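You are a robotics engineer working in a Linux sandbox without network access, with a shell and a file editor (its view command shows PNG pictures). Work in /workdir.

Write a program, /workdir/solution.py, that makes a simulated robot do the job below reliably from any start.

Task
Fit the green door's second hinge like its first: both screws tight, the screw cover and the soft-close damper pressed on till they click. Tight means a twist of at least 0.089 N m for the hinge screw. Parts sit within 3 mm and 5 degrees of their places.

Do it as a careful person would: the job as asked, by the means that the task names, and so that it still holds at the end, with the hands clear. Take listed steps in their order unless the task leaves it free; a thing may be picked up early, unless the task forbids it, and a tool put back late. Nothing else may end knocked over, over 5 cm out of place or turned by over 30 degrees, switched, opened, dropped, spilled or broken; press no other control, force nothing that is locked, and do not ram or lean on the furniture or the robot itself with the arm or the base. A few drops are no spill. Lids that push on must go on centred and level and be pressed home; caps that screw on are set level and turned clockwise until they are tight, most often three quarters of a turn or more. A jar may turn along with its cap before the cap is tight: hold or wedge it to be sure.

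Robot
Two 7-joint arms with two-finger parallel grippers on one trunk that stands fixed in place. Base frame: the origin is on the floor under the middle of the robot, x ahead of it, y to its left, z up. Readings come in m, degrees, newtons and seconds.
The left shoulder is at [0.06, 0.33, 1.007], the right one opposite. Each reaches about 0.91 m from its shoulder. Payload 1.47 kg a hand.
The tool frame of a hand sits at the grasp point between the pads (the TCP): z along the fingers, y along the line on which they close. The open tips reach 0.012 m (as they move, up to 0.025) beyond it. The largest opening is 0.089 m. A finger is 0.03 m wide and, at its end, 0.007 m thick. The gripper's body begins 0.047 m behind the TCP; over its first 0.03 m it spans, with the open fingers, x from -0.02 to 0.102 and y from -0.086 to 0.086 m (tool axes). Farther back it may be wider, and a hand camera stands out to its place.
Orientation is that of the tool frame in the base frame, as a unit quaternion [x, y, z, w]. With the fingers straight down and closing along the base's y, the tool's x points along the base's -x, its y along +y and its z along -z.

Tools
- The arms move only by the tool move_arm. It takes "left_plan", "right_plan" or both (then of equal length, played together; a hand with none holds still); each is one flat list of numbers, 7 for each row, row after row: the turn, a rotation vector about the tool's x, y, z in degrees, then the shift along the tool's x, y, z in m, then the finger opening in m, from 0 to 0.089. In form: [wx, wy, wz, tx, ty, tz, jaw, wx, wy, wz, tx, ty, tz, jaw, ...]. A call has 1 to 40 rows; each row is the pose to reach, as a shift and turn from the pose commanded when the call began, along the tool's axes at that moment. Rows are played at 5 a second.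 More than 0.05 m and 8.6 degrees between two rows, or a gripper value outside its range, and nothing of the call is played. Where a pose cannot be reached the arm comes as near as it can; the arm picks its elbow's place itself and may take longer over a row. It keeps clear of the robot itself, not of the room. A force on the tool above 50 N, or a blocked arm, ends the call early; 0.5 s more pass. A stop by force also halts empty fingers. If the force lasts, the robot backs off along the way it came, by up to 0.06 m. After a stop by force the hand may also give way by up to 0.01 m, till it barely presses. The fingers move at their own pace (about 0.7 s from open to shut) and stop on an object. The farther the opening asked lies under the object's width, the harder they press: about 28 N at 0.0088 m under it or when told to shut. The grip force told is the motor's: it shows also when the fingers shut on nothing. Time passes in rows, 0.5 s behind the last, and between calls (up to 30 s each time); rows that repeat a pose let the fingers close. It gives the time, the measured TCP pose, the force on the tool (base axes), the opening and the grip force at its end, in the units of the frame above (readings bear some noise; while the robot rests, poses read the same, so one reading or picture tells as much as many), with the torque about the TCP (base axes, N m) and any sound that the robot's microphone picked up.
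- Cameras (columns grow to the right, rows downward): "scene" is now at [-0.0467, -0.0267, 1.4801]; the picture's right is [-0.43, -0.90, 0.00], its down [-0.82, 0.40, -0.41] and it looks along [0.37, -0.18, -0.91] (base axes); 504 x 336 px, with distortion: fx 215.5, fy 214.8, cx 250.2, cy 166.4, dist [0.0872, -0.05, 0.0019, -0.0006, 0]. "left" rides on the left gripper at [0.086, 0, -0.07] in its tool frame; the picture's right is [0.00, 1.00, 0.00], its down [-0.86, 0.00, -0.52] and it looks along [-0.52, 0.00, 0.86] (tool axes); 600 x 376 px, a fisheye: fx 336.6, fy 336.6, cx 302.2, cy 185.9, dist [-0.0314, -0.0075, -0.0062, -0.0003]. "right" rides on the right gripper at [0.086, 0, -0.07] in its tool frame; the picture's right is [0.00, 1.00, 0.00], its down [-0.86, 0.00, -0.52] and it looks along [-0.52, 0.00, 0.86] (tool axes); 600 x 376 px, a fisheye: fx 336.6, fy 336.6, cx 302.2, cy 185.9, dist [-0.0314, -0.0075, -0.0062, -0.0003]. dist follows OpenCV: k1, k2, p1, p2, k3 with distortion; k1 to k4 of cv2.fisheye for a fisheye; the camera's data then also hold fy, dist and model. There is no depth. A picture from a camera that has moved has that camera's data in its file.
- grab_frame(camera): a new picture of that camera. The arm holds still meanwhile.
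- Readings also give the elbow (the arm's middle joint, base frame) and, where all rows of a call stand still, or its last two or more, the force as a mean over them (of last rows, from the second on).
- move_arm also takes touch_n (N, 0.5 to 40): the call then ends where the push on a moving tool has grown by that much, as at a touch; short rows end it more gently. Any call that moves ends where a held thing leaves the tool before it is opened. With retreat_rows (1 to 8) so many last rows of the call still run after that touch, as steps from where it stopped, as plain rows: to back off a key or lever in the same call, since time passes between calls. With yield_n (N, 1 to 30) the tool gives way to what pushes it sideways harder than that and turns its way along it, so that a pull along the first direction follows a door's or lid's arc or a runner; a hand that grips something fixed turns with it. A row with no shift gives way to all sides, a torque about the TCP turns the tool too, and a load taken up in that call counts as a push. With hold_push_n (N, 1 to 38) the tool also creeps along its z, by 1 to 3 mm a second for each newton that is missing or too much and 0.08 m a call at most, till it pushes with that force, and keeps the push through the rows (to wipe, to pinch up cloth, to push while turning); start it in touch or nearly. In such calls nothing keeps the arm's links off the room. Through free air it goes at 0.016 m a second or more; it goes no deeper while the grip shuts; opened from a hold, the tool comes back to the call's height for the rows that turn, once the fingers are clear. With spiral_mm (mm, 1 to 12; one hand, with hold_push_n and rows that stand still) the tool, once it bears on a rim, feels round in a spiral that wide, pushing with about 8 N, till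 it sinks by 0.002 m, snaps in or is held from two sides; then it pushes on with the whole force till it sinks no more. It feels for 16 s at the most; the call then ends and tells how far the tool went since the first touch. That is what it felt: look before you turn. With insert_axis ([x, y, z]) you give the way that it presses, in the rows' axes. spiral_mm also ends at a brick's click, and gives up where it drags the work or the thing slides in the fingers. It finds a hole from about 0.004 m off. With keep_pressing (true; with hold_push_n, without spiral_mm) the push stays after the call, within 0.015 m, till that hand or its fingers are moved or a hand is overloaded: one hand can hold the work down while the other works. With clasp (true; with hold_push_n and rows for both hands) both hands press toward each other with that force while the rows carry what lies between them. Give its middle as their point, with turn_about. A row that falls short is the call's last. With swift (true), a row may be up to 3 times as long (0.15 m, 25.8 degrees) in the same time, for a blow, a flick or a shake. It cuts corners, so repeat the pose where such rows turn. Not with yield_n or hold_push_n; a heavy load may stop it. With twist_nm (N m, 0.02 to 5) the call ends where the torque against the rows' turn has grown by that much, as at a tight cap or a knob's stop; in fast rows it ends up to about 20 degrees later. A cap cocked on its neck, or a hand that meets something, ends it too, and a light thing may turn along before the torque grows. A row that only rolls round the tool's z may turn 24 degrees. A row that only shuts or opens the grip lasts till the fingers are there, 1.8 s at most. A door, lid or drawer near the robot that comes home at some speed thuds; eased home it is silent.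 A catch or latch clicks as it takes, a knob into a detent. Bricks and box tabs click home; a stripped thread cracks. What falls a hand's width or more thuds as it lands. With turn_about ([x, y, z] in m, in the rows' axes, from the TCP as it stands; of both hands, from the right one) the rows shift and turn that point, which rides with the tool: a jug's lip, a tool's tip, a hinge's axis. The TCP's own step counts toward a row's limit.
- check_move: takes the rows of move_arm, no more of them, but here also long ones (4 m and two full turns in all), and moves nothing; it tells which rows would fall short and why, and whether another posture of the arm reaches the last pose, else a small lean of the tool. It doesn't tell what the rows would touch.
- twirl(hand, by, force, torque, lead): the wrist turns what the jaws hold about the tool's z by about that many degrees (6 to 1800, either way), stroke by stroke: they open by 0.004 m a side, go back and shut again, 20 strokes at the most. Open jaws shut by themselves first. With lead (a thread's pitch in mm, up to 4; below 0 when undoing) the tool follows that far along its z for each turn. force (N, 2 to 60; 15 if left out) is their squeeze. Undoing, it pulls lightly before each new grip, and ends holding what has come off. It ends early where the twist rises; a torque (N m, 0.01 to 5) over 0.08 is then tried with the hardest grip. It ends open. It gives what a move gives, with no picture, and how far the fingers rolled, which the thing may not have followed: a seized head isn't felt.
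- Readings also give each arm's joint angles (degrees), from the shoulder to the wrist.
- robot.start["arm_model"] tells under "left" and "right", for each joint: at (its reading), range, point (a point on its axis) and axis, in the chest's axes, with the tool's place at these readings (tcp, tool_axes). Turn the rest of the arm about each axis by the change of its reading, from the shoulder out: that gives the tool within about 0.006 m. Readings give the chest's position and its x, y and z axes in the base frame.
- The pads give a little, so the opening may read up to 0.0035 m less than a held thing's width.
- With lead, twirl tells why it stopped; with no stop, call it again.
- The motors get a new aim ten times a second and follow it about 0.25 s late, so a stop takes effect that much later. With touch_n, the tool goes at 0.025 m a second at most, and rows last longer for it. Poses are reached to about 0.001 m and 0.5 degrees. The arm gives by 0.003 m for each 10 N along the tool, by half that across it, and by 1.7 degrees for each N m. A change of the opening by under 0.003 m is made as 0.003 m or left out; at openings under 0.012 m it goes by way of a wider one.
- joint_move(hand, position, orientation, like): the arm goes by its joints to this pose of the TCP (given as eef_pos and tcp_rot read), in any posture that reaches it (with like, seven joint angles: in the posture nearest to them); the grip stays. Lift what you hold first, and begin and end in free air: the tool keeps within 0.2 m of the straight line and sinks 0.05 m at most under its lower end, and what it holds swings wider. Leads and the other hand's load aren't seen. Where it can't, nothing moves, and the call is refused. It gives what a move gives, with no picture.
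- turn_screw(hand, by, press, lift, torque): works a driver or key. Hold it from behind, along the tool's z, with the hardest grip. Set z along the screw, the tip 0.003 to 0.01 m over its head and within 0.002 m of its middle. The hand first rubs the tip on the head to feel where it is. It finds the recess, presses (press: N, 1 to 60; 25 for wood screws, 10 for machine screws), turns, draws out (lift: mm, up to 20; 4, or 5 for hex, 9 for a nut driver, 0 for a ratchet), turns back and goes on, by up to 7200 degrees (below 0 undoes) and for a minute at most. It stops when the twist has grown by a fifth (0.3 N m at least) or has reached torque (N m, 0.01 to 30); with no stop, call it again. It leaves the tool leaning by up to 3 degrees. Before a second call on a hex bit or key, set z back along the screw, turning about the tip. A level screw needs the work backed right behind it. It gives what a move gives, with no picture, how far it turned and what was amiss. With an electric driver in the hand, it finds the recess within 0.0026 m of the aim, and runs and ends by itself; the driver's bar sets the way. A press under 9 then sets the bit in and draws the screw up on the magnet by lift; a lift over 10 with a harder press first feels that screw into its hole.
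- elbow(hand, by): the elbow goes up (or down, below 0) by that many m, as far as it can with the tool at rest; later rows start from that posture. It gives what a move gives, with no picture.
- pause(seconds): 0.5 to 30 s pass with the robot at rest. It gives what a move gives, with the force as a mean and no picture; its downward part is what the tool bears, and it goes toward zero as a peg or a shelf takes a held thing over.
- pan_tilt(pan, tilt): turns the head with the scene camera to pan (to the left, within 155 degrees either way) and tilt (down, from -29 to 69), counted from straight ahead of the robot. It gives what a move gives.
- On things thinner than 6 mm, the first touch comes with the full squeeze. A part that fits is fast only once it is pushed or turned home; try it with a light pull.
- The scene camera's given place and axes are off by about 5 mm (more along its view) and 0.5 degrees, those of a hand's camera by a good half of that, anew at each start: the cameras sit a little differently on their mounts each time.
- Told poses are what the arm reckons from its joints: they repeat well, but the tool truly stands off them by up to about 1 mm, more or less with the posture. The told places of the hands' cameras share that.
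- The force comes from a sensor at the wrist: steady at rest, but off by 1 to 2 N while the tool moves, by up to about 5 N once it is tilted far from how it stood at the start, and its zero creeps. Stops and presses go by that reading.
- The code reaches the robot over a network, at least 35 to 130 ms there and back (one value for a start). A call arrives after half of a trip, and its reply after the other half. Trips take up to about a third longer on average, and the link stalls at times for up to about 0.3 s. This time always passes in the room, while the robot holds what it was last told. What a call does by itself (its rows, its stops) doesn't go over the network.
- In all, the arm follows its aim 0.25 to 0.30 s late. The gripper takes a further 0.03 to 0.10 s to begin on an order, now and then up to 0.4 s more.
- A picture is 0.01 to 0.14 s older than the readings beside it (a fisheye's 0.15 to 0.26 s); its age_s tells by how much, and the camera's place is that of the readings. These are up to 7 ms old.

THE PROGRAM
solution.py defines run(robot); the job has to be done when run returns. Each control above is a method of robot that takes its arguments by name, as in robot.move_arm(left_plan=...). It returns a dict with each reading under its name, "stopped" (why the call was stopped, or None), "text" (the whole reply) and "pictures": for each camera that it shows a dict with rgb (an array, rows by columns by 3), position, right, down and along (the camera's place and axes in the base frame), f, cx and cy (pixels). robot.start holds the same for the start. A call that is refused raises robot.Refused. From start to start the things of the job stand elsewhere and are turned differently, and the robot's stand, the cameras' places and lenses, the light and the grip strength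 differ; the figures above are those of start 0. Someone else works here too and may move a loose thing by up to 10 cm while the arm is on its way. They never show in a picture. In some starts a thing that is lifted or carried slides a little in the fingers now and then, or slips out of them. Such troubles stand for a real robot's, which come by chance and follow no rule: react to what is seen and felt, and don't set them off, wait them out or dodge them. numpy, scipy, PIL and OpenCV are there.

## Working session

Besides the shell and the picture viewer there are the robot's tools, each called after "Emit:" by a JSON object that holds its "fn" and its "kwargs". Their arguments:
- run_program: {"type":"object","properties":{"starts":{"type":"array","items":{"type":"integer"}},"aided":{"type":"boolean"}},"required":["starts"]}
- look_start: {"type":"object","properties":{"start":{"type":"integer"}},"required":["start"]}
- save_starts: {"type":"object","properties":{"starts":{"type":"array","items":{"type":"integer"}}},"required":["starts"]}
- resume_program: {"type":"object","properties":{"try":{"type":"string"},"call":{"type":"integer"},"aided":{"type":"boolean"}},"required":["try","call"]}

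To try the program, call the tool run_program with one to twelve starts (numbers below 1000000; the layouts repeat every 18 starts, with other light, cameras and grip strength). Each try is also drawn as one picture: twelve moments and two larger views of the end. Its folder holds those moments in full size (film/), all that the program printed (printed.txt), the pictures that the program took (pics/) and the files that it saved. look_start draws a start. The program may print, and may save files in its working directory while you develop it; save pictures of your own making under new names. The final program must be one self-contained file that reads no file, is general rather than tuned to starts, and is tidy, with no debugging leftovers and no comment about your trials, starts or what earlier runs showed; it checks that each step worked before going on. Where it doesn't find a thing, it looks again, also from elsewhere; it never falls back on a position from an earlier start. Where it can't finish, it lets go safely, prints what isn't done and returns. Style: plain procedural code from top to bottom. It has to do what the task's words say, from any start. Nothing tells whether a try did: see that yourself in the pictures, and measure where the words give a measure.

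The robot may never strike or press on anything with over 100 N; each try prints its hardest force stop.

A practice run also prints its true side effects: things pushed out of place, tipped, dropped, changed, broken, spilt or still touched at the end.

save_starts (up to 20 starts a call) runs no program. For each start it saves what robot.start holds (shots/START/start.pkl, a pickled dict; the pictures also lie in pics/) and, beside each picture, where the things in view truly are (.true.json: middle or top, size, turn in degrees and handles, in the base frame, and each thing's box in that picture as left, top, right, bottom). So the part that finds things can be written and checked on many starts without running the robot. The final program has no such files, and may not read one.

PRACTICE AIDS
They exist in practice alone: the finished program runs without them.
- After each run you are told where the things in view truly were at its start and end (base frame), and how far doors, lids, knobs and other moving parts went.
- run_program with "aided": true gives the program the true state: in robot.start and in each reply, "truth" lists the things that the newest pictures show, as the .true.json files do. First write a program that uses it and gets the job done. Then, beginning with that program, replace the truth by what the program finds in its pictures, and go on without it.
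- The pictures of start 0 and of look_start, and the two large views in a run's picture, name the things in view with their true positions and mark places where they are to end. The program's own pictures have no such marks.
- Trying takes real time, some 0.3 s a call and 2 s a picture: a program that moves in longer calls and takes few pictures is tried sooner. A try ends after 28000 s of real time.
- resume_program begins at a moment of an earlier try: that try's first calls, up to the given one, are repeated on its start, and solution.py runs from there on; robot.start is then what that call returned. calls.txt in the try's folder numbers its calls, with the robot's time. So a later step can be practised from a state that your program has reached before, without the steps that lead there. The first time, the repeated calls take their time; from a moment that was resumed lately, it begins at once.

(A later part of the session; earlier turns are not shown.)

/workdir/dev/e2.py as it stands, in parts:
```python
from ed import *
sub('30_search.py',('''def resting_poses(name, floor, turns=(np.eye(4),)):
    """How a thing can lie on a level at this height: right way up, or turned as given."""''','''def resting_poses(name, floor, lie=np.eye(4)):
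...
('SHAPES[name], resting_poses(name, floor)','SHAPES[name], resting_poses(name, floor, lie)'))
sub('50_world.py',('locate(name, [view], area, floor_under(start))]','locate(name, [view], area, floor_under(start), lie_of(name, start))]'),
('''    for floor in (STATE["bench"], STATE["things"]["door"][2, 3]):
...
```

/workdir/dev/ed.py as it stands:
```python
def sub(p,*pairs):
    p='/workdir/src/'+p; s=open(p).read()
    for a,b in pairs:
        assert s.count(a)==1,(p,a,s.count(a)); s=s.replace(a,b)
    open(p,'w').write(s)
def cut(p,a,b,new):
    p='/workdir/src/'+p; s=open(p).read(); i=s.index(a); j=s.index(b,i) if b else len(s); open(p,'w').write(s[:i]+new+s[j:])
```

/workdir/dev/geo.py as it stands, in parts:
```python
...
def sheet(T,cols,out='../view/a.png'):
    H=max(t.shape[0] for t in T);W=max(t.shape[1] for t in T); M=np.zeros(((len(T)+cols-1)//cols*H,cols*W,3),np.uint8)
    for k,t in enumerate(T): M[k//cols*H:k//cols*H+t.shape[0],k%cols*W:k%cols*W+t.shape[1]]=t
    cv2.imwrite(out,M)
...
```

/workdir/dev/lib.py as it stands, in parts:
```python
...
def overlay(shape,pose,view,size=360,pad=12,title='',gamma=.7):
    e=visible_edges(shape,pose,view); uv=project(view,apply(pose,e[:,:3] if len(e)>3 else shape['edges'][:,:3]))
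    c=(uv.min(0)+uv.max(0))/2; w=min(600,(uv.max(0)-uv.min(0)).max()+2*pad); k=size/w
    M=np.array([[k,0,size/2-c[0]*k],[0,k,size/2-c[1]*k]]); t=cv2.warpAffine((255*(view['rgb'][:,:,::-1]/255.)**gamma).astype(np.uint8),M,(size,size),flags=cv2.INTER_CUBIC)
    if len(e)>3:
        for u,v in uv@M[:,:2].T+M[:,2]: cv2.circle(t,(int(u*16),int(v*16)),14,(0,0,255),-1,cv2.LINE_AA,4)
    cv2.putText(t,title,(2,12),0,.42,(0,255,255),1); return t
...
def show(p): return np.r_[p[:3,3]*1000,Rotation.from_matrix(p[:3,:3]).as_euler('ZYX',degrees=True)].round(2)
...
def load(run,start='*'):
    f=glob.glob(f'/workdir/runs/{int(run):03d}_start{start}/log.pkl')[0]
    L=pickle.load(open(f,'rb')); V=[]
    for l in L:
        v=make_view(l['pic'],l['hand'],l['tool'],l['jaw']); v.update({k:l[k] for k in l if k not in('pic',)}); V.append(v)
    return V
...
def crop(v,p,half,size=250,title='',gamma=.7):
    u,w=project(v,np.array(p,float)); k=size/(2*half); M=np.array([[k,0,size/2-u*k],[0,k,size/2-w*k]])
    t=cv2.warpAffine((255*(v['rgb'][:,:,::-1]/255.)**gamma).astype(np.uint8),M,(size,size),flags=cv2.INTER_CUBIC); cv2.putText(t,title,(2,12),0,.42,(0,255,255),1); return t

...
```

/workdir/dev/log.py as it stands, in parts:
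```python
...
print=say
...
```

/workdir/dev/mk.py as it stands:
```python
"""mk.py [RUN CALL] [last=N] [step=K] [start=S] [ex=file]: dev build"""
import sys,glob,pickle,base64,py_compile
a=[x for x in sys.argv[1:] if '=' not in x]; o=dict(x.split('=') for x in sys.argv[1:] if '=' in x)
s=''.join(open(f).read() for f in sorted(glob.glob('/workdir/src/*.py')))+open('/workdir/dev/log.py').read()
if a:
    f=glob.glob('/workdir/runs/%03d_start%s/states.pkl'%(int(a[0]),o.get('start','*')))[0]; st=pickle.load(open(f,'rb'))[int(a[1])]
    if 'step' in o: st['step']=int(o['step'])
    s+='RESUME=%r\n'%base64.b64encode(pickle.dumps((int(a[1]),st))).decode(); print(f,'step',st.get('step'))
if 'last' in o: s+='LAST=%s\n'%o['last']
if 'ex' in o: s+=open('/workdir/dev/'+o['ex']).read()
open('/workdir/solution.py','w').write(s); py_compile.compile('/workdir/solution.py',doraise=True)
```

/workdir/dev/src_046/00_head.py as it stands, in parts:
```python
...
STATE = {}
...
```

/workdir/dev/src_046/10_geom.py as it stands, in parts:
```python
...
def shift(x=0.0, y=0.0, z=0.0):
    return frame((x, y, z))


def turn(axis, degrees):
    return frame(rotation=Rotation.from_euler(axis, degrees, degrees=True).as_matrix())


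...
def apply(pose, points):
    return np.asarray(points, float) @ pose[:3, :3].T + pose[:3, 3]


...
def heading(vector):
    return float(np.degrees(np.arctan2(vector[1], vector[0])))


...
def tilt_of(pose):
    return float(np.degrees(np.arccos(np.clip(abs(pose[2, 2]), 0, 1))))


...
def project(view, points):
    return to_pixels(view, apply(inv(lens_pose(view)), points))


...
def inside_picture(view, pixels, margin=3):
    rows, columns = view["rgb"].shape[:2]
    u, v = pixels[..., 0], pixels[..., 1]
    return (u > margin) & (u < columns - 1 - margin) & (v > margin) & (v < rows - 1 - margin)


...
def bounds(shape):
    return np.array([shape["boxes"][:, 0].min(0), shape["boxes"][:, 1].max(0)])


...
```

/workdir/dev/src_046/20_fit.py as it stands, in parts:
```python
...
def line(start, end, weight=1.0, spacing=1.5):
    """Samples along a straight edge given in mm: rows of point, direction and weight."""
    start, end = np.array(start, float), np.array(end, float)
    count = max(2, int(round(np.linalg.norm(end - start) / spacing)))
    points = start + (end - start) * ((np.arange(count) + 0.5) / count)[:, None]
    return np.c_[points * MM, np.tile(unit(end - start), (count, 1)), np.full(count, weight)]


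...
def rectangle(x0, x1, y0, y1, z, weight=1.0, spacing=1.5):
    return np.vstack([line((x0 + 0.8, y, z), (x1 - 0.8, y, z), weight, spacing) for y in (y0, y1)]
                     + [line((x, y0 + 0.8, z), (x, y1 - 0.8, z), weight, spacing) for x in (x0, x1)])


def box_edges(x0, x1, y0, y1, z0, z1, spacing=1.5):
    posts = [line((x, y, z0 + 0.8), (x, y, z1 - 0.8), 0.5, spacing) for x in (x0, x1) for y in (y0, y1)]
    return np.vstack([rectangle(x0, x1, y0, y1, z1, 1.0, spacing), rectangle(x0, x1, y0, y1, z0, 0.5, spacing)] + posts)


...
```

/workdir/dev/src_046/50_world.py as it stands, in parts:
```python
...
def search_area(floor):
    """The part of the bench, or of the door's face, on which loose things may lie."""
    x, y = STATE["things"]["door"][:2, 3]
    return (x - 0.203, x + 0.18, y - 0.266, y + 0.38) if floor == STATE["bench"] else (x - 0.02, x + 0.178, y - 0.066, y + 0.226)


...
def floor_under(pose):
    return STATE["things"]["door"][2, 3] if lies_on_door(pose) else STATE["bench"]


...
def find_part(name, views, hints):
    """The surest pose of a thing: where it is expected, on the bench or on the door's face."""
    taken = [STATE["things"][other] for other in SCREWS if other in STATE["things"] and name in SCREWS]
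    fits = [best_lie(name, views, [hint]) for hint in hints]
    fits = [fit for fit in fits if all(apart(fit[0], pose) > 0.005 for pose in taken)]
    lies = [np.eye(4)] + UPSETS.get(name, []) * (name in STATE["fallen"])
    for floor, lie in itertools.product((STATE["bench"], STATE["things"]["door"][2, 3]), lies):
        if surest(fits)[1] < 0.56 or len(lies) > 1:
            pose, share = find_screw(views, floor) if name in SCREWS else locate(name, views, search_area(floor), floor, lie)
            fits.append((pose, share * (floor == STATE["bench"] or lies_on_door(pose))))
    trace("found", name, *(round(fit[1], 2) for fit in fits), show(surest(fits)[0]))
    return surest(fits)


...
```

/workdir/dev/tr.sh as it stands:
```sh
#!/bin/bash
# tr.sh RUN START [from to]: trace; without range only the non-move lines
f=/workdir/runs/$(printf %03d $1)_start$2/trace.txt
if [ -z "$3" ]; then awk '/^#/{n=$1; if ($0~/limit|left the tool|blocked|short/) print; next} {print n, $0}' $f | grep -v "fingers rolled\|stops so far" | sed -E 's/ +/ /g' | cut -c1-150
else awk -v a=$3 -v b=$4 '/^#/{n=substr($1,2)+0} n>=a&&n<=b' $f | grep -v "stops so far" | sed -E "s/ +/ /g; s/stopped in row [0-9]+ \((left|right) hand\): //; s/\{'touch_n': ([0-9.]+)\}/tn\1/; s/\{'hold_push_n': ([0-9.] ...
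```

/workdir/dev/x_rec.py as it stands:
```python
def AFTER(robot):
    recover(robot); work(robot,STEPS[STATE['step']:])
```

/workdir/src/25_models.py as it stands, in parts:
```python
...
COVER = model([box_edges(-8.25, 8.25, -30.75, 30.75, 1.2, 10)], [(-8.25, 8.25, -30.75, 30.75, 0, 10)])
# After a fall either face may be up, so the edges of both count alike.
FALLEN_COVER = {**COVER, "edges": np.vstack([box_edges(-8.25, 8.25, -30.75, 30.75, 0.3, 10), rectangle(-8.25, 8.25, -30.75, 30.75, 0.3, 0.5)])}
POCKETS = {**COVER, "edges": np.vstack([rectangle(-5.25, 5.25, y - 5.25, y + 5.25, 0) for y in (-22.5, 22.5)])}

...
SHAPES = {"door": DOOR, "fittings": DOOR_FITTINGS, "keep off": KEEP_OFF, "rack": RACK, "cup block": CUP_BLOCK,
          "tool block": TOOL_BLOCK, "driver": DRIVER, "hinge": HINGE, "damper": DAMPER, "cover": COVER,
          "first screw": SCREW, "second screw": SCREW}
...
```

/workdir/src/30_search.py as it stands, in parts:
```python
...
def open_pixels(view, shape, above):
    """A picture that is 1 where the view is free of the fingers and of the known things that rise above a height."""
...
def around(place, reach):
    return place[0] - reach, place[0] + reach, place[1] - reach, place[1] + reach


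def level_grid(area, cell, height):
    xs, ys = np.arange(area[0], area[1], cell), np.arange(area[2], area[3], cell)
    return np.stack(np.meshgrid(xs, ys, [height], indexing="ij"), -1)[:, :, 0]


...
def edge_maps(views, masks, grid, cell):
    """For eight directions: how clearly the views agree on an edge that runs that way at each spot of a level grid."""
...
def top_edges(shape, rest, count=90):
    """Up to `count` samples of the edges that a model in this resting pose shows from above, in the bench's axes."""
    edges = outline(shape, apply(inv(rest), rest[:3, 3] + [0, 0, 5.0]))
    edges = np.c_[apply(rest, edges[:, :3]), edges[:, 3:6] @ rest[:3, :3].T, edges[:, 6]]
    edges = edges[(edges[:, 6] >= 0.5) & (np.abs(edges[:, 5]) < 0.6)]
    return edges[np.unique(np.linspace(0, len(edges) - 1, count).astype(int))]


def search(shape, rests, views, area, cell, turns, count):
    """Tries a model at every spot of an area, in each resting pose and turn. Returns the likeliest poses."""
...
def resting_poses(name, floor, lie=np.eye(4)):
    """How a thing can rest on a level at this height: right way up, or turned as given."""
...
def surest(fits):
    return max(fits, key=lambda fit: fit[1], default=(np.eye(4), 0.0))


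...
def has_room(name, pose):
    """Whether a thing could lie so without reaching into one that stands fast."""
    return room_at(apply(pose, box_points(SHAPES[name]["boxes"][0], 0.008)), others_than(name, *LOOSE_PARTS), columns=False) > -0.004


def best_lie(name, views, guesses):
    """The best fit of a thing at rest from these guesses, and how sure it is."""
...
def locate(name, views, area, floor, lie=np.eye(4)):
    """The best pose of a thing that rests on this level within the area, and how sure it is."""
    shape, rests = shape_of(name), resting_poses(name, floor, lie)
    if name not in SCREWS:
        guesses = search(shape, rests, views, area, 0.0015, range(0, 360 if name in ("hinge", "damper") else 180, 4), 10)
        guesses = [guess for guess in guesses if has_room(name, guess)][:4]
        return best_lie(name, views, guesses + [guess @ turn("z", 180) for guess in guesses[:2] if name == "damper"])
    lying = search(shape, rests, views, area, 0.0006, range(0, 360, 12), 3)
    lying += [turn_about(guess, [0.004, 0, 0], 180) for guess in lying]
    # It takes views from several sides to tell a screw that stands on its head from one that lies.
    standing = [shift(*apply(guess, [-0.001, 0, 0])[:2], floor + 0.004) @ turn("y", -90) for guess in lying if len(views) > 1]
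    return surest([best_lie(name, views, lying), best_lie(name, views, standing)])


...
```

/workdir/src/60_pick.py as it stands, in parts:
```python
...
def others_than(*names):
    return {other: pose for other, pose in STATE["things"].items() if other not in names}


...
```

```bash
cd /workdir && dev/tr.sh 47 41 | head -70; dev/tr.sh 47 41 | grep -n "out of reach"
```

```text
#308 found damper 0.61 0.22 0.2 0.2 [ 268.98 -30.08 740. -163.67 0.07 0.38]
#308 found cover 0.18 0.2 0.18 0.49 0.69 0.32 0.25 0.24 0.31 [359.09 76.78 748.21 11.1 89.61 -12.62]
#308 == step 8 press the cover on at call 308
#332 found cover 0.15 0.19 0.19 0.19 0.45 0.72 0.3 0.25 0.3 0.3 [347.73 120.52 748.42 7.34 89.66 -15.85]
#336 cover seen 0.54 [ 349.6 118.1 748.17 -175.41 89.99 161.98]
#338 cover seen 0.76 [348.08 120.74 748.2 0.4 89.97 -22.82]
#344 press the cover on: the left hand did not get there: out of reach
#368 found damper 0.6 0.24 0.21 0.22 [ 268.73 -30.04 740.03 -163.78 0.06 0.51]
#368 found cover 0.1 0.17 0.2 0.19 0.32 0.42 0.34 0.42 0.35 0.41 [507.54 37.55 772.11 -30.12 -0.05 179.94]
#402 found cover 0.09 0.22 0.16 0.19 0.33 0.27 0.34 0.34 0.34 0.24 [471.76 277.29 739.98 90.2 0.18 -0.06]
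#436 found cover 0.1 0.24 0.23 0.19 0.3 0.32 0.29 0.33 0.33 0.3 [500.29 41.8 770.28 -62.23 89.99 148.15]
#436 press the cover on: not to be seen: cover
#455 found damper 0.6 0.26 0.23 0.21 [ 268.72 -30.22 740.04 -163.58 0.04 0.6 ]
#455 found cover 0.18 0.18 0.18 0.31 0.45 0.32 0.41 0.39 0.41 [ 418.68 -127.39 748.23 -81.94 89.88 -170.77]
#455 == step 8 press the cover on at call 455
#455 press the cover on: there is no room to get at the cover
#474 found damper 0.59 0.26 0.23 0.23 [ 269. -30.27 740.07 -163.27 0.11 0.66]
#474 found cover 0.51 0.17 0.16 0.18 0.3 0.44 0.3 0.39 0.38 0.39 [ 419.05 -127.54 748.2 -49.75 89.92 -139.54]
#474 == step 8 press the cover on at call 474
#474 press the cover on: there is no room to get at the cover
#493 found damper 0.6 0.23 0.21 0.2 [ 268.77 -30.1 740.09 -163.54 0.14 0.73]
#493 found cover 0.49 0.19 0.15 0.18 0.3 0.38 0.3 0.42 0.37 0.42 [ 419.21 -127.13 748.26 -64.44 89.75 -154.06]
#493 == step 8 press the cover on at call 493
#493 press the cover on: there is no room to get at the cover
#512 found damper 0.6 0.24 0.23 0.22 [ 268.69 -30.31 740.09 -163.46 0.1 0.8 ]
#512 found cover 0.47 0.19 0.18 0.17 0.32 0.4 0.32 0.4 0.36 0.39 [ 418.81 -127.25 748.55 -66.59 89.65 -156.5 ]
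#512 == step 8 press the cover on at call 512
#512 press the cover on: there is no room to get at the cover
#531 found damper 0.61 0.25 0.23 0.23 [ 268.96 -30.32 740.09 -163.57 0.06 0.87]
#531 found cover 0.49 0.18 0.21 0.2 0.31 0.37 0.3 0.4 0.37 0.4 [ 419.09 -127.37 748.46 -71.5 89.46 -161.15]
#531 == step 8 press the cover on at call 531
#531 press the cover on: there is no room to get at the cover
#531 == end at call 531 t 1159.5
7:#344 press the cover on: the left hand did not get there: out of reach
```

```bash
cd /workdir && dev/tr.sh 47 41 339 352; cat > dev/b1.py <<'E'
from lib import *
V=load(47,41)
I=[i for i,v in enumerate(V) if 350<v['call']<440]
ims=[]
for i in I:
    v=V[i]; STATE.update(v['state'])
    ims.append(crop(v,[.505,.04,.77],80,240,'%d'%v['call']))
sheet(ims[:20],5)
for i in I[::4]: print(V[i]['call'],[t for t in V[i]['truth'] if 'cover' in t['name']])
print(show(STATE['things']['door']))
E
cd dev && python3 b1.py
```

```text
#339 t758 l p[345.1 139.6 787.1] f-67 tilt0.3 F[ 1. 0.4 -0.2] T[-0.07 0.15 0. ] jaw24.4 g0 q[ 39 -2 -6 155 -1 27 -32] e[ 9 31 130] 
#340 t759 l tn2.5 p[345.1 139.4 766.8] f-67 tilt0.3 F[ 0.6 0.5 -0.1] T[-0.06 0.09 0.01] jaw24.4 g0 q[ 39 2 -5 155 0 23 -33] e[ 11 30 130] 
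#341 t761 l p[345.4 139.3 766.8] f-67 tilt0.3 F[ 0.4 0.8 -0.3] T[-0.1 0.05 0. ] jaw9.9 g28 q[ 39 2 -5 155 0 24 -33] e[ 11 30 130] 
#342 t762 l p[345.3 139.3 778.8] f-67 tilt0.3 F[1. 0.4 0. ] T[-0.05 0.15 0. ] jaw9.9 g28 q[ 39 -1 -5 155 0 26 -33] e[ 10 30 130] 
#343 t766 l p[492.1 10.6 815.1] f-120 tilt0.6 F[-5.6 -6.9 14.5] T[0.08 0.12 0.09] jaw9.9 g28 q[ 40 24 -4 112 2 43 -85] e[ 19 23 125] 
#344 t767 l p[495.5 29.6 796. ] f-120 tilt0.5 F[1.6 0. 1.7] T[ 0.02 0.04 -0.05] jaw9.9 g27 q[ 38 25 -4 114 2 41 -87] e[ 20 23 125] 
press the cover on: the left hand did not get there: out of reach
#345 t769 pause r {'seconds': 1.0} p[ 379.6 -560. 1050.1] f-35 tilt0.1 F[ 0. -0.5 -0.1] T[ 0.1 0.02 -0.01] jaw88.9 g0 q[ 5 -21 -34 120 -12 77 10] e[ 0 -36 130] 
#346 t770 l p[493.2 19.9 804.1] f-120 tilt0.5 F[0.6 0.3 0.2] T[-0.02 0.1 0. ] jaw9.9 g28 q[ 39 25 -3 113 3 43 -86] e[ 19 23 125] 
#347 t772 l tn2.5 p[493.5 19.7 796.8] f-120 tilt0.5 F[1. 0.2 0.6] T[-0.02 0.13 -0.01] jaw9.9 g28 q[ 38 25 -3 113 3 42 -86] e[ 20 22 125] TOUCH 
#348 t774 l tn2.5 p[493.6 19.7 796.7] f-120 tilt0.5 F[0.9 0.8 0.5] T[-0.07 0.1 0. ] jaw9.9 g28 q[ 38 25 -3 113 3 42 -86] e[ 20 22 125] TOUCH 
#349 t775 l p[493.5 19.7 796.7] f-120 tilt0.5 F[ 0.8 0.7 -0.1] T[-0.1 0.12 0. ] jaw22.4 g0 q[ 38 25 -3 113 3 42 -86] e[ 20 22 125] 
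#350 t776 l p[493.4 20.3 831.7] f-120 tilt0.3 F[ 0.6 -0.1 -0.3] T[0.01 0.09 0. ] jaw22.4 g0 q[ 38 22 -3 112 2 46 -86] e[ 19 23 126] 
#351 t778 l p[ 491.8 20.3 1049.7] f-120 tilt0.1 F[0.8 0. 0.3] T[0.01 0.11 0.01] jaw22.4 g0 q[ 37 10 -2 91 0 79 -84] e[ 14 27 129] 
#352 t780 joint_move l p[ 379.5 560. 1050.4] f35 tilt0.2 F[ 0.8 -0.1 0.1] T[0.02 0.12 0. ] jaw22.4 g0 q[ 5 -21 -35 120 -12 78 10] e[ 0 36 130] 
355 [{'name': 'hinge screw cover', 'centre': [0.505, 0.04, 0.77], 'size': [0.062, 0.017, 0.01], 'yaw': -120.0, 'tilt': 90, 'foot_top_z': [0.762, 0.779]}]
373 [{'name': 'hinge screw cover', 'centre': [0.505, 0.04, 0.77], 'size': [0.062, 0.017, 0.01], 'yaw': -120.0, 'tilt': 90, 'foot_top_z': [0.762, 0.779]}]
390 [{'name': 'hinge screw cover', 'centre': [0.505, 0.04, 0.77], 'size': [0.062, 0.017, 0.01], 'yaw': -120.0, 'tilt': 90, 'foot_top_z': [0.762, 0.779]}]
407 [{'name': 'hinge screw cover', 'centre': [0.505, 0.04, 0.77], 'size': [0.062, 0.017, 0.01], 'yaw': -120.0, 'tilt': 90, 'foot_top_z': [0.762, 0.779]}]
424 [{'name': 'hinge screw cover', 'centre': [0.505, 0.04, 0.77], 'size': [0.062, 0.017, 0.01], 'yaw': -120.0, 'tilt': 90, 'foot_top_z': [0.762, 0.779]}]
[414.19 -55.54 761.92  -0.05   0.01  -0.  ]
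```

View /workdir/view/a.png

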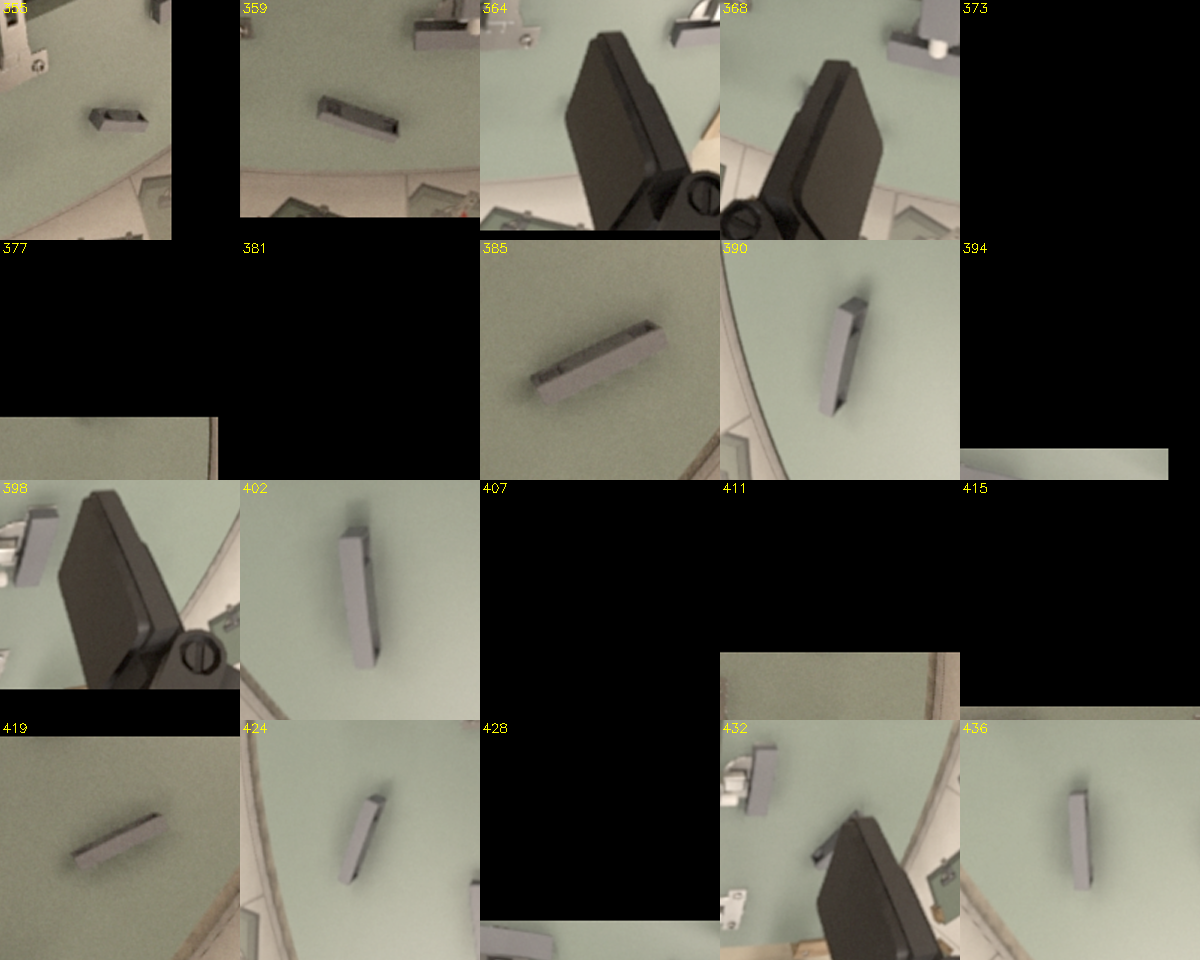

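```bash
cd /workdir/dev && cat > b7.py <<'E'
from lib import *
V=load(47,41)
C=[v['call'] for v in V]
for a,b in ((355,368),(355,402)):
    W=V[C.index(a):C.index(b)+1]
    STATE.update(W[-1]['state']); STATE['things']=others_than('cover'); STATE['fallen']={'cover'}; STATE['fitted']={'hinge'}
    fl=STATE['things']['door'][2,3]; rests=resting_poses('cover',fl,turn('y',90))
    g=shift(.505,.04)@turn('z',-30)@shift(-.005)@rests[0]
    p,s=best_lie('cover',W,[g]); print('true',s,show(p))
    for area in (search_area(fl),around([.505,.04],.03)):
      for g in search(FALLEN_COVER,rests,W,area,.0015,range(0,180,4),10)[:10]: print(has_room('cover',g),apply(g,[0,0,.005])*1000,round(heading(g[:3,1])),round(best_lie('cover',W,[g])[1],2))
      print()
sheet([overlay(FALLEN_COVER,p,v,300) for v in W if inside_picture(v,project(v,p[:3,3]))],4)
E
python3 b7.py
```

```text
true 0.6844667929897441 [500.1   41.87 770.23 -66.56  89.78 -35.56]
True [496.3188  41.8852 770.1658] -122 0.35
False [421.3413 103.4542 770.1658] -94 0.25
False [532.2177 167.8169 770.1658] -170 0.29
False [527.7177 166.3169 770.1658] -170 0.24
True [ 523.1969 -114.1853  770.1658] -178 0.19
False [412.3402 104.9438 770.1658] -98 0.25
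False [431.5416 106.4647 770.1658] 90 0.2
False [410.8188  83.8852 770.1658] -122 0.13
True [412.3413 -54.0458 770.1658] -94 0.25
True [421.0416 -57.0353 770.1658] 90 0.23

True [496.1272  41.4205 770.1658] -122 0.35

true 0.6501019077748247 [499.91  42.   770.32 -45.06  89.51 -14.53]
True [496.3188  41.8852 770.1658] -122 0.34
False [419.5416 101.9647 770.1658] 90 0.24
False [410.8413 101.9542 770.1658] -94 0.3
True [ 527.6969 -114.1853  770.1658] -178 0.2
True [ 533.6969 -112.6853  770.1658] -178 0.17
True [532.1969 164.8147 770.1658] -178 0.17
True [523.1969 163.3147 770.1658] -178 0.17
True [419.5416 -57.0353 770.1658] 90 0.21
True [584.8413 -91.5458 770.1658] -94 0.22
True [427.3413 -54.0458 770.1658] -94 0.13

True [496.1272  41.4205 770.1658] -122 0.34
```

View /workdir/view/a.png

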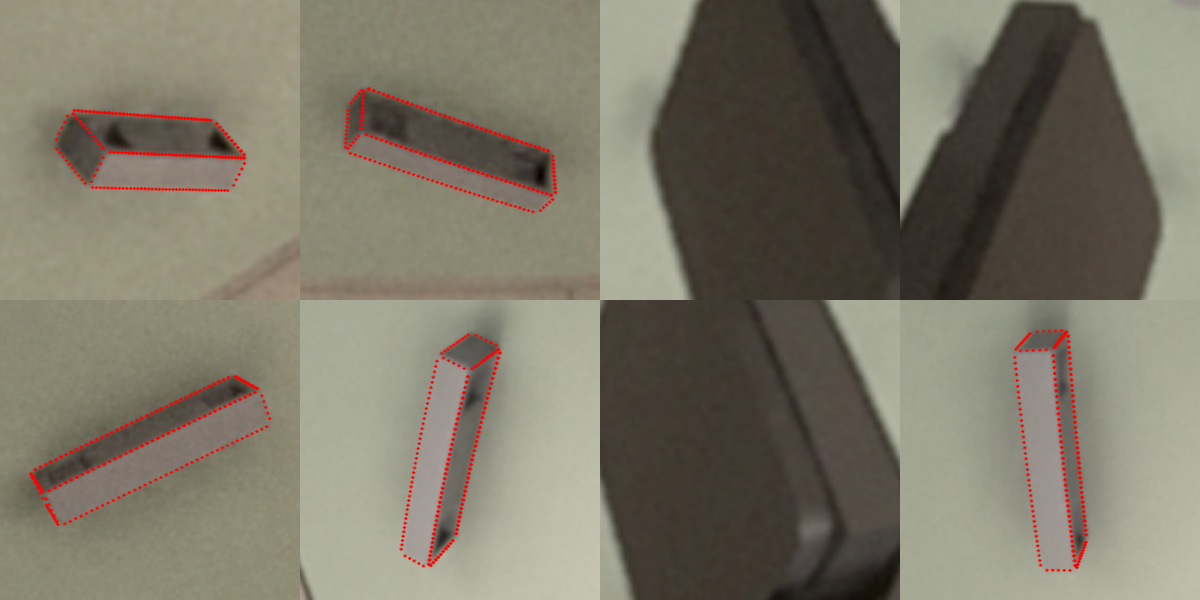

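```bash
cd /workdir/dev && cat > b7.py <<'E'
from lib import *
V=load(47,41)
C=[v['call'] for v in V]
SYM={**COVER,'edges':np.vstack([box_edges(-8.25, 8.25, -30.75, 30.75, 0, 10)])}
SYM['edges'][np.abs(SYM['edges'][:,2])<1e-6,6]=1
ims=[]
for a,b in ((355,368),(355,402)):
    W=V[C.index(a):C.index(b)+1]
    STATE.update(W[-1]['state']); STATE['things']=others_than('cover'); STATE['fallen']={'cover'}; STATE['fitted']={'hinge'}
    fl=STATE['things']['door'][2,3]; rests=resting_poses('cover',fl,turn('y',90))
    for sh in (FALLEN_COVER,SYM):
      e=top_edges(sh,rests[0]); print(np.unique(np.c_[e[:,0]*1000,e[:,2]*1000].round(0),axis=0,return_counts=True))
      for g in search(sh,rests,W,around([.505,.04],.03),.0015,range(0,180,4),10): print(has_room('cover',g),apply(g,[0,0,.005])*1000,round(heading(g[:3,1])),round(best_lie('cover',W,[g])[1],2))
    for z in (.0165,0):
      m=edge_maps(W,[open_pixels(v,COVER,fl+.0165) for v in W],level_grid(around([.505,.04],.05),.0015,fl+z),.0015).max(0)
      ims.append(cv2.cvtColor(cv2.resize((m*255).clip(0,255).astype(np.uint8),(300,300),interpolation=0),cv2.COLOR_GRAY2BGR))
sheet(ims,4)
E
python3 b7.py
```

```text
(array([[  0., 762.],
       [  0., 778.],
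       [  2., 778.],
       [  4., 762.],
       [  5., 762.],
       [  5., 778.],
       [  7., 778.],
       [  8., 762.],
       [ 10., 762.],
       [ 10., 778.]]), array([27, 28,  2,  1,  1,  1,  1,  1, 14, 14]))
True [496.1272  41.4205 770.1658] -122 0.35
(array([[  0., 762.],
       [ -0., 778.],
       [  1., 778.],
       [  2., 762.],
       [  4., 762.],
       [  4., 778.],
       [  7., 762.],
       [  7., 778.],
       [  8., 762.],
       [ 10., 762.],
       [ 10., 778.]]), array([19, 20,  2,  2,  2,  2,  1,  2,  1, 19, 20]))
True [496.      41.5    770.1658] -122 0.35
True [506.5     41.5    770.1658] -122 0.68
(array([[  0., 762.],
       [  0., 778.],
       [  2., 778.],
       [  4., 762.],
       [  5., 762.],
       [  5., 778.],
       [  7., 778.],
       [  8., 762.],
       [ 10., 762.],
       [ 10., 778.]]), array([27, 28,  2,  1,  1,  1,  1,  1, 14, 14]))
True [496.1272  41.4205 770.1658] -122 0.34
(array([[  0., 762.],
       [ -0., 778.],
       [  1., 778.],
       [  2., 762.],
       [  4., 762.],
       [  4., 778.],
       [  7., 762.],
       [  7., 778.],
       [  8., 762.],
       [ 10., 762.],
       [ 10., 778.]]), array([19, 20,  2,  2,  2,  2,  1,  2,  1, 19, 20]))
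True [496.      41.5    770.1658] -122 0.34
True [503.5     40.     770.1658] -122 0.65
```

View /workdir/view/a.png

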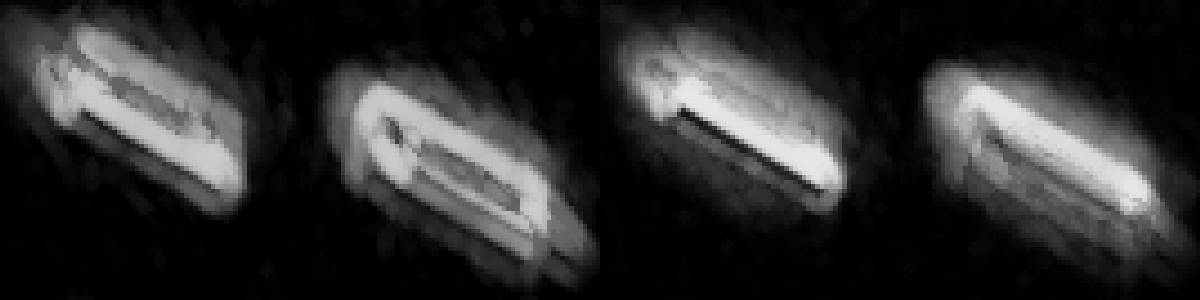

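```bash
cd /workdir/dev && cat > e1.py <<'E'
from ed import *
cut('25_models.py','FALLEN_COVER = ','POCKETS = ','''FALLEN_COVER = {**COVER, "edges": np.vstack([rectangle(-8.25, 8.25, -30.75, 30.75, z) for z in (0, 10)]
                                            + [line((x, y, 0.8), (x, y, 9.2)) for x in (-8.25, 8.25) for y in (-30.75, 30.75)])}
''')
sub('30_search.py',('''        return best_lie(name, views, guesses + [guess @ turn("z", 180) for guess in guesses[:2] if name == "damper"])
''','''        # The search may take the damper's one end for the other, and one long edge of a cover on its side for the other.
        twins = [turn("z", 180)] * (name == "damper") + [shift(z=0.01), shift(z=-0.01)] * (name == "cover" and tilt_of(lie) > 45)
        return best_lie(name, views, guesses + [guess @ twin for guess in guesses[:2] for twin in twins if has_room(name, guess @ twin)])
'''))
E
python3 e1.py; cat > b8.py <<'E'
from lib import *
import sys
trace=lambda *a:None
cases=[[(43,5),(44,2),(47,41),(44,26),(46,11)],[(46,41),(46,35),(46,39),(44,30)]][int(sys.argv[1])]
for run,s in cases:
    V=load(run,s); n=0; name='damper' if s in(26,30,11,39) else 'cover'
    for i in range(3,len(V)):
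        W=V[i-3:i+1]
        if not all(abs(v['tool'][2,3]-.92)<.01 for v in W) or [v['hand'] for v in W]!=['right','right','left','left']: continue
        T=[t for v in W for t in v['truth'] or [] if name in t['name'] and t['centre'][0]<.6 and not (t['centre'][1]>.04 and t['tilt']==0 and t['foot_top_z'][0]>.763)]
        if not T or (i<16 and run<47): continue
        t=T[-1]; n+=1
        if (run,s) in((46,41),(46,35)) and n%3!=1: continue
        if name=='damper' and t['tilt']<45: continue
        STATE.update(W[-1]['state']); STATE['things']=others_than(name); STATE['fallen']={name}; STATE['fitted']=set()
        p,sh=find_part(name,W,[])
        c=apply(p,bounds(SHAPES[name]).mean(0))
        print(run,s,name,W[-1]['call'],'tilt',t.get('tilt'),round(np.degrees(np.arccos(p[2,2]))),'%.2f d%4.1f'%(sh,1000*np.linalg.norm(c-t['centre'])),p[:3,2].round(1),flush=True)
E
(python3 b8.py 0 > /tmp/p1 & python3 b8.py 1 > /tmp/p2; wait); cat /tmp/p1 /tmp/p2
```

```text
found cover 0.68 0.32 0.68 0.34 0.36 0.34 [271.55 161.36 740.24 101.88  -0.01   0.01]
43 5 cover 102 tilt 0 0 0.68 d 0.6 [ 0. -0.  1.]
found cover 0.74 0.41 0.74 0.29 0.35 0.31 [271.89 161.66 739.65 101.82  -0.13   0.03]
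43 5 cover 323 tilt 0 0 0.74 d 0.7 [ 0. -0.  1.]
found cover 0.4 0.71 0.4 0.31 0.38 0.31 [302.09 115.01 748.03  97.33 -89.85 -51.06]
43 5 cover 355 tilt 90 90 0.71 d 0.5 [-0.7 -0.7  0. ]
found cover 0.38 0.69 0.33 0.29 0.37 0.28 [301.79 115.18 748.28  84.34 -89.85 -37.83]
43 5 cover 442 tilt 90 90 0.69 d 0.9 [-0.7 -0.7  0. ]
found cover 0.36 0.69 0.38 0.3 0.39 0.3 [301.85 115.19 748.04  91.63 -89.83 -45.37]
43 5 cover 529 tilt 90 90 0.69 d 0.8 [-0.7 -0.7  0. ]
found cover 0.41 0.73 0.41 0.27 0.29 0.26 [301.58 115.15 748.57 101.21 -89.87 -54.83]
43 5 cover 616 tilt 90 90 0.73 d 1.2 [-0.7 -0.7  0. ]
found cover 0.67 0.32 0.67 0.3 0.27 0.3 [326.36  79.38 741.01  90.14   0.02  -0.01]
44 2 cover 134 tilt 0 0 0.67 d 1.8 [-0.  0.  1.]
found cover 0.29 0.33 0.3 0.28 0.55 0.28 [484.55  38.22 771.28 131.33  89.94  46.19]
44 2 cover 266 tilt 90 90 0.55 d 2.5 [0.1 1.  0. ]
found cover 0.31 0.35 0.3 0.56 0.28 0.56 [483.32  45.95 773.1  -95.66   0.06 179.83]
44 2 cover 318 tilt 180 180 0.56 d 1.7 [-0.  0. -1.]
found cover 0.27 0.33 0.28 0.27 0.61 0.26 [484.11  48.41 771.47 164.37 -89.97 -79.18]
44 2 cover 370 tilt 90 90 0.61 d 1.7 [-0.1 -1.   0. ]
found cover 0.31 0.35 0.3 0.53 0.34 0.52 [482.53  42.93 773.21 -96.02   0.01 179.62]
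44 2 cover 422 tilt 180 180 0.53 d 1.7 [-0.  0. -1.]
found cover 0.47 0.68 0.47 0.25 0.31 0.29 [359.31  76.91 748.22   9.93  89.56 -13.66]
47 41 cover 308 tilt 90 90 0.68 d 0.3 [0.9 0.4 0. ]
found cover 0.3 0.68 0.29 0.22 0.34 0.24 [348.   120.63 748.41  -5.72  89.64 -28.76]
47 41 cover 332 tilt 90 90 0.68 d 0.7 [0.9 0.4 0. ]
found cover 0.32 0.33 0.32 0.39 0.67 0.4 [500.42  41.9  770.26 100.5  -89.76  48.24]
47 41 cover 368 tilt 90 90 0.67 d 0.8 [ 0.9 -0.5  0. ]
found cover 0.32 0.42 0.32 0.39 0.67 0.4 [500.15  41.82 770.29  96.08 -89.72  52.75]
47 41 cover 455 tilt 90 90 0.67 d 1.0 [ 0.9 -0.5  0. ]
found cover 0.31 0.42 0.32 0.4 0.64 0.4 [500.81  41.9  770.28  94.9  -89.75  54.04]
47 41 cover 474 tilt 90 90 0.64 d 0.7 [ 0.9 -0.5  0. ]
found cover 0.3 0.38 0.31 0.42 0.66 0.42 [500.23  42.27 770.27  97.25 -89.75  51.59]
47 41 cover 493 tilt 90 90 0.66 d 0.7 [ 0.9 -0.5  0. ]
found cover 0.32 0.37 0.31 0.27 0.63 0.39 [500.72  41.75 770.23 119.48 -89.75  30.15]
47 41 cover 512 tilt 90 90 0.63 d 0.8 [ 0.9 -0.5  0. ]
found cover 0.29 0.37 0.3 0.39 0.66 0.4 [500.51  41.91 770.27  94.29 -89.75  54.52]
47 41 cover 531 tilt 90 90 0.66 d 0.8 [ 0.9 -0.5  0. ]
found damper 0.0 0.25 0.22 0.0 0.19 0.4 0.51 0.52 0.41 0.26 [ 526.81 -113.6   772.36   -4.94    0.    -90.16]
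44 26 damper 229 tilt 91 90 0.52 d 0.8 [ 0.1  1.  -0. ]
found damper 0.0 0.24 0.23 0.0 0.17 0.37 0.45 0.46 0.57 0.3 [ 528.13 -101.59  782.98   -5.66   -0.09  180.  ]
44 26 damper 281 tilt 180 180 0.57 d 0.9 [ 0. -0. -1.]
found damper 0.0 0.25 0.23 0.0 0.0 0.46 0.57 0.57 0.46 0.23 [529.23 -85.6  772.95  -4.56   0.01  89.99]
44 26 damper 333 tilt 91 90 0.57 d 0.3 [-0.1 -1.   0. ]
found damper 0.0 0.24 0.23 0.0 0.18 0.41 0.55 0.45 0.35 0.24 [489.61 -14.7  773.61 176.24  -0.14  89.96]
46 11 damper 466 tilt 91 90 0.55 d 0.8 [0.1 1.  0. ]
found cover 0.71 0.4 0.71 0.26 0.32 0.26 [271.89 160.79 739.94 101.9   -0.04   0.04]
46 41 cover 82 tilt 0 0 0.71 d 0.2 [ 0. -0.  1.]
found cover 0.45 0.64 0.45 0.25 0.3 0.26 [359.3   76.93 748.24  -2.34  89.7  -25.61]
46 41 cover 366 tilt 90 90 0.64 d 0.3 [0.9 0.4 0. ]
found cover 0.32 0.63 0.45 0.21 0.33 0.22 [358.79  76.72 748.26  -5.24  89.65 -28.87]
46 41 cover 438 tilt 90 90 0.63 d 0.7 [0.9 0.4 0. ]
found cover 0.31 0.66 0.31 0.2 0.25 0.21 [358.81  76.8  748.29   1.05  89.68 -22.45]
46 41 cover 505 tilt 90 90 0.66 d 0.7 [0.9 0.4 0. ]
found cover 0.32 0.65 0.48 0.25 0.36 0.24 [359.99  77.05 748.28  -9.07  89.61 -32.71]
46 41 cover 577 tilt 90 90 0.65 d 0.6 [0.9 0.4 0. ]
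found cover 0.44 0.65 0.33 0.23 0.28 0.21 [353.92 117.58 748.19  28.52  89.76 -12.01]
46 41 cover 676 tilt 90 90 0.65 d 0.4 [0.8 0.6 0. ]
found cover 0.45 0.66 0.45 0.24 0.32 0.24 [354.75 117.79 748.55  56.31  89.77  16.54]
46 41 cover 756 tilt 90 90 0.66 d 0.7 [0.8 0.6 0. ]
found cover 0.48 0.4 0.48 0.2 0.3 0.2 [365.67 126.31 739.94  37.44  -0.03  -0.04]
46 41 cover 838 tilt 90 0 0.48 d 4.7 [-0.  0.  1.]
found cover 0.68 0.59 0.68 0.22 0.37 0.25 [366.22 159.76 738.99   6.6   -0.26   0.04]
46 35 cover 66 tilt 0 0 0.68 d 1.3 [-0. -0.  1.]
found cover 0.59 0.41 0.59 0.25 0.36 0.25 [365.7  159.33 738.98   6.33  -0.04   0.07]
46 35 cover 272 tilt 0 0 0.59 d 1.1 [-0. -0.  1.]
found damper 0.42 0.51 0.52 0.6 0.35 0.3 0.34 0.32 0.33 0.22 [373.68 174.66 761.39  95.31   0.04 179.85]
46 39 damper 414 tilt 180 180 0.60 d 0.3 [ 0. -0. -1.]
found damper 0.4 0.47 0.52 0.57 0.33 0.31 0.28 0.29 0.32 0.21 [376.11 175.48 761.14  96.01   0.01 179.89]
46 39 damper 438 tilt 180 180 0.57 d 0.7 [ 0. -0. -1.]
found damper 0.44 0.52 0.53 0.56 0.35 0.31 0.3 0.33 0.33 0.21 [376.16 175.38 761.11  96.42   0.01 179.91]
46 39 damper 462 tilt 180 180 0.56 d 0.7 [ 0.  0. -1.]
found damper 0.42 0.53 0.54 0.59 0.29 0.3 0.29 0.29 0.32 0.25 [376.48 175.51 761.01  95.24   0.03 179.89]
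46 39 damper 486 tilt 180 180 0.59 d 1.1 [ 0. -0. -1.]
found damper 0.37 0.47 0.48 0.54 0.3 0.26 0.28 0.31 0.31 0.23 [376.7  177.36 760.82  93.35  -0.03 179.91]
46 39 damper 510 tilt 180 180 0.54 d 1.2 [ 0.  0. -1.]
found damper 0.0 0.27 0.26 0.0 0.23 0.46 0.42 0.61 0.41 0.23 [491.84  11.93 773.05 173.88   0.03 -89.92]
46 39 damper 559 tilt 91 90 0.61 d 0.8 [-0.1 -1.   0. ]
found damper 0.23 0.25 0.26 0.35 0.29 0.42 0.54 0.53 0.4 0.26 [491.02 -64.55 772.91 173.64  -0.07  89.96]
44 30 damper 227 tilt 91 90 0.54 d 0.3 [0.1 1.  0. ]
found damper 0.23 0.28 0.3 0.38 0.26 0.45 0.44 0.39 0.65 0.35 [ 491.13  -50.99  783.78  175.36   -0.14 -179.97]
44 30 damper 279 tilt 180 180 0.65 d 0.7 [-0. -0. -1.]
found damper 0.23 0.26 0.28 0.34 0.25 0.47 0.51 0.61 0.42 0.27 [492.27 -35.76 773.22 176.23  -0.02 -89.87]
44 30 damper 332 tilt 91 90 0.61 d 0.3 [-0.1 -1.   0. ]
```

```bash
cd /workdir/dev && cat > e1.py <<'E'
from ed import *
sub('50_world.py',('''    trace("found", name,''','''    if len(lies) > 1:
        spot = surest(fits)[0]
        fits += [locate(name, views, around(spot[:3, 3], 0.03), floor_under(spot), lie) for lie in lies]
    trace("found", name,'''))
E
python3 e1.py; python3 b8.py 1 | tail -26 | cut -c1-150
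```

```text
found cover 0.45 0.66 0.45 0.24 0.32 0.24 0.46 0.66 0.3 [354.79 117.79 748.53  58.94  89.77  19.14]
46 41 cover 756 tilt 90 90 0.66 d 0.7 [0.8 0.6 0. ]
found cover 0.48 0.4 0.48 0.2 0.3 0.2 0.48 0.69 0.48 [359.1  121.13 748.26  -1.01  89.73 -38.63]
46 41 cover 838 tilt 90 90 0.69 d 0.3 [0.8 0.6 0. ]
found cover 0.68 0.59 0.68 0.22 0.37 0.25 0.67 0.38 0.67 [366.22 159.76 738.99   6.6   -0.26   0.04]
46 35 cover 66 tilt 0 0 0.68 d 1.3 [-0. -0.  1.]
found cover 0.59 0.41 0.59 0.25 0.36 0.25 0.58 0.34 0.58 [365.7  159.33 738.98   6.33  -0.04   0.07]
46 35 cover 272 tilt 0 0 0.59 d 1.1 [-0. -0.  1.]
found damper 0.42 0.51 0.52 0.6 0.35 0.3 0.34 0.32 0.33 0.22 0.42 0.51 0.52 0.6 0.33 [373.68 174.66 761.39  95.31   0.04 179.85]
46 39 damper 414 tilt 180 180 0.60 d 0.3 [ 0. -0. -1.]
found damper 0.4 0.47 0.52 0.57 0.33 0.31 0.28 0.29 0.32 0.21 0.32 0.38 0.52 0.58 0.39 [375.92 175.4  761.28  95.36   0.05 179.87]
46 39 damper 438 tilt 180 180 0.58 d 0.5 [ 0. -0. -1.]
found damper 0.44 0.52 0.53 0.56 0.35 0.31 0.3 0.33 0.33 0.21 0.35 0.52 0.53 0.56 0.35 [376.11 175.42 761.09  95.9    0.09 179.91]
46 39 damper 462 tilt 180 180 0.56 d 0.8 [ 0. -0. -1.]
found damper 0.42 0.53 0.54 0.59 0.29 0.3 0.29 0.29 0.32 0.25 0.41 0.53 0.54 0.59 0.36 [376.48 175.51 761.01  95.24   0.03 179.89]
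46 39 damper 486 tilt 180 180 0.59 d 1.1 [ 0. -0. -1.]
found damper 0.37 0.47 0.48 0.54 0.3 0.26 0.28 0.31 0.31 0.23 0.37 0.47 0.48 0.54 0.32 [376.66 177.27 760.82  93.35  -0.02 179.91]
46 39 damper 510 tilt 180 180 0.54 d 1.2 [ 0.  0. -1.]
found damper 0.0 0.27 0.26 0.0 0.23 0.46 0.42 0.61 0.41 0.23 0.46 0.61 0.61 0.42 0.22 [491.94  11.93 773.04 173.89   0.02 -89.92]
46 39 damper 559 tilt 91 90 0.61 d 0.7 [-0.1 -1.   0. ]
found damper 0.23 0.25 0.26 0.35 0.29 0.42 0.54 0.53 0.4 0.26 0.42 0.54 0.54 0.4 0.29 [491.11 -64.48 772.89 173.94  -0.08  89.95]
44 30 damper 227 tilt 91 90 0.54 d 0.3 [0.1 1.  0. ]
found damper 0.23 0.28 0.3 0.38 0.26 0.45 0.44 0.39 0.65 0.35 0.45 0.44 0.39 0.65 0.34 [ 491.11  -50.93  783.79  175.64   -0.13 -180.  ]
44 30 damper 279 tilt 180 180 0.65 d 0.7 [-0.  0. -1.]
found damper 0.23 0.26 0.28 0.34 0.25 0.47 0.51 0.61 0.42 0.27 0.48 0.61 0.61 0.42 0.31 [492.2  -35.78 773.24 176.21  -0.02 -89.87]
44 30 damper 332 tilt 91 90 0.61 d 0.3 [-0.1 -1.   0. ]
```

```bash
cd /workdir && python3 dev/mk.py 47 352 start=41 ex=x_rec.py
```

```text
/workdir/runs/047_start41/states.pkl step 8
```

Emit:
{"fn": "resume_program", "kwargs": {"try": "047_start41", "call": 352, "aided": true}}

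```text
start 41: the program ran to its end; ended at 1112 s after 183 calls; force stops 0; side effects: none; picture: runs/048_start41/film.png
truly, at the start (base frame, m): loose cup hinge middle [0.303, -0.267, 0.752], turned 162.0 degrees; hinge screw middle [0.239, 0.169, 0.743], turned 148.0 degrees; hinge screw middle [0.319, -0.014, 0.743], turned -162.0 degrees; hinge screw cover middle [0.272, 0.161, 0.745], turned -168.0 degrees; soft-close damper middle [0.263, -0.032, 0.751], turned 106.0 degrees; electric cross screwdriver middle [0.501, -0.256, 0.899], turned -91.0 degrees; way bar (green end pushed in: it drives in; red: o middle [0.496, -0.256, 0.848], slid to 0.005 (shut -0.005, open 0.005); handover label middle [0.433, 0.335, 0.8], turned -90.0 degrees; label feeder middle [0.474, 0.335, 0.77], turned -90.0 degrees; tool block middle [0.502, -0.256, 0.775], turned -91.0 degrees; handover box right lid wing middle [0.518, 0.516, 0.741], turned to 0.0 degrees (shut 90.0, open 0.0); handover box right back ear middle [0.437, 0.507, 0.741], turned to 0.0 degrees (shut 90.0, open 0.0); handover box right inner wall middle [0.357, 0.432, 0.741], turned to -0.0 degrees (shut 90.0, open 0.0); hinge leaflet middle [0.707, -0.02, 0.873], turned -90.0 degrees; handover box right wall top middle [0.357, 0.464, 0.741], turned to -0.0 degrees (shut 90.0, open 0.0); handover box right outer wall middle [0.357, 0.497, 0.741], turned to -0.0 degrees (shut 90.0, open 0.0)
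truly, at the end (base frame, m): loose cup hinge middle [0.388, -0.055, 0.767], turned -90.0 degrees; hinge screw cover middle [0.424, -0.055, 0.769], turned 90.0 degrees; soft-close damper middle [0.38, -0.055, 0.785], turned -90.0 degrees; electric cross screwdriver middle [0.504, -0.254, 0.899], turned -91.0 degrees; tool block middle [0.501, -0.256, 0.775], turned -91.0 degrees; handover box middle [0.357, 0.61, 0.741], turned -90.0 degrees; handover box right outer wall middle [0.357, 0.497, 0.741], turned to -0.0 degrees (shut 90.0, open 0.0); handover box right back ear middle [0.437, 0.507, 0.741], turned to 0.0 degrees (shut 90.0, open 0.0); handover box back wall middle [0.438, 0.61, 0.741], turned to -0.0 degrees (shut 90.0, open 0.0); handover box right wall top middle [0.357, 0.464, 0.741], turned to -0.0 degrees (shut 90.0, open 0.0); handover box right front ear middle [0.278, 0.508, 0.741], turned to -0.0 degrees (shut 90.0, open 0.0); handover box front wall middle [0.276, 0.61, 0.741], turned to 0.0 degrees (shut 90.0, open 0.0); handover box right inner wall middle [0.357, 0.432, 0.741], turned to -0.0 degrees (shut 90.0, open 0.0); handover label middle [0.433, 0.335, 0.8], turned -90.0 degrees; handover box right lid wing middle [0.518, 0.516, 0.741], turned to 0.0 degrees (shut 90.0, open 0.0); handover box lid middle [0.518, 0.61, 0.741], turned to -0.0 degrees (shut 90.0, open 0.0)
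truly, parts that move: way bar (green end pushed in: it drives in; red: o slides from -5 (shut) to 5 (open) mm: 5 at the start, 5 to 5 on the way, 5 at the end; handover box right lid wing turns from 90 (shut) to 0 (open) degrees: 0 at the start, 0 to 0 on the way, 0 at the end; handover box right back ear turns from 90 (shut) to 0 (open) degrees: 0 at the start, 0 to 0 on the way, 0 at the end; handover box right inner wall turns from 90 (shut) to 0 (open) degrees: -0 at the start, -0 to -0 on the way, -0 at the end; handover box right wall top turns from 90 (shut) to 0 (open) degrees: -0 at the start, -0 to -0 on the way, -0 at the end; handover box right outer wall turns from 90 (shut) to 0 (open) degrees: -0 at the start, -0 to -0 on the way, -0 at the end; electric cross screwdriver shaft turns from 0 (shut) to 360 (open) degrees: -2862.7 at the start, -2862.7 to -2862.7 on the way, -2862.7 at the end; handover box back wall turns from 90 (shut) to 0 (open) degrees: -0 at the start, -0 to -0 on the way, -0 at the end
press the damper on: the damper has slipped in the left hand
== end at call 535 t 1111.8
```

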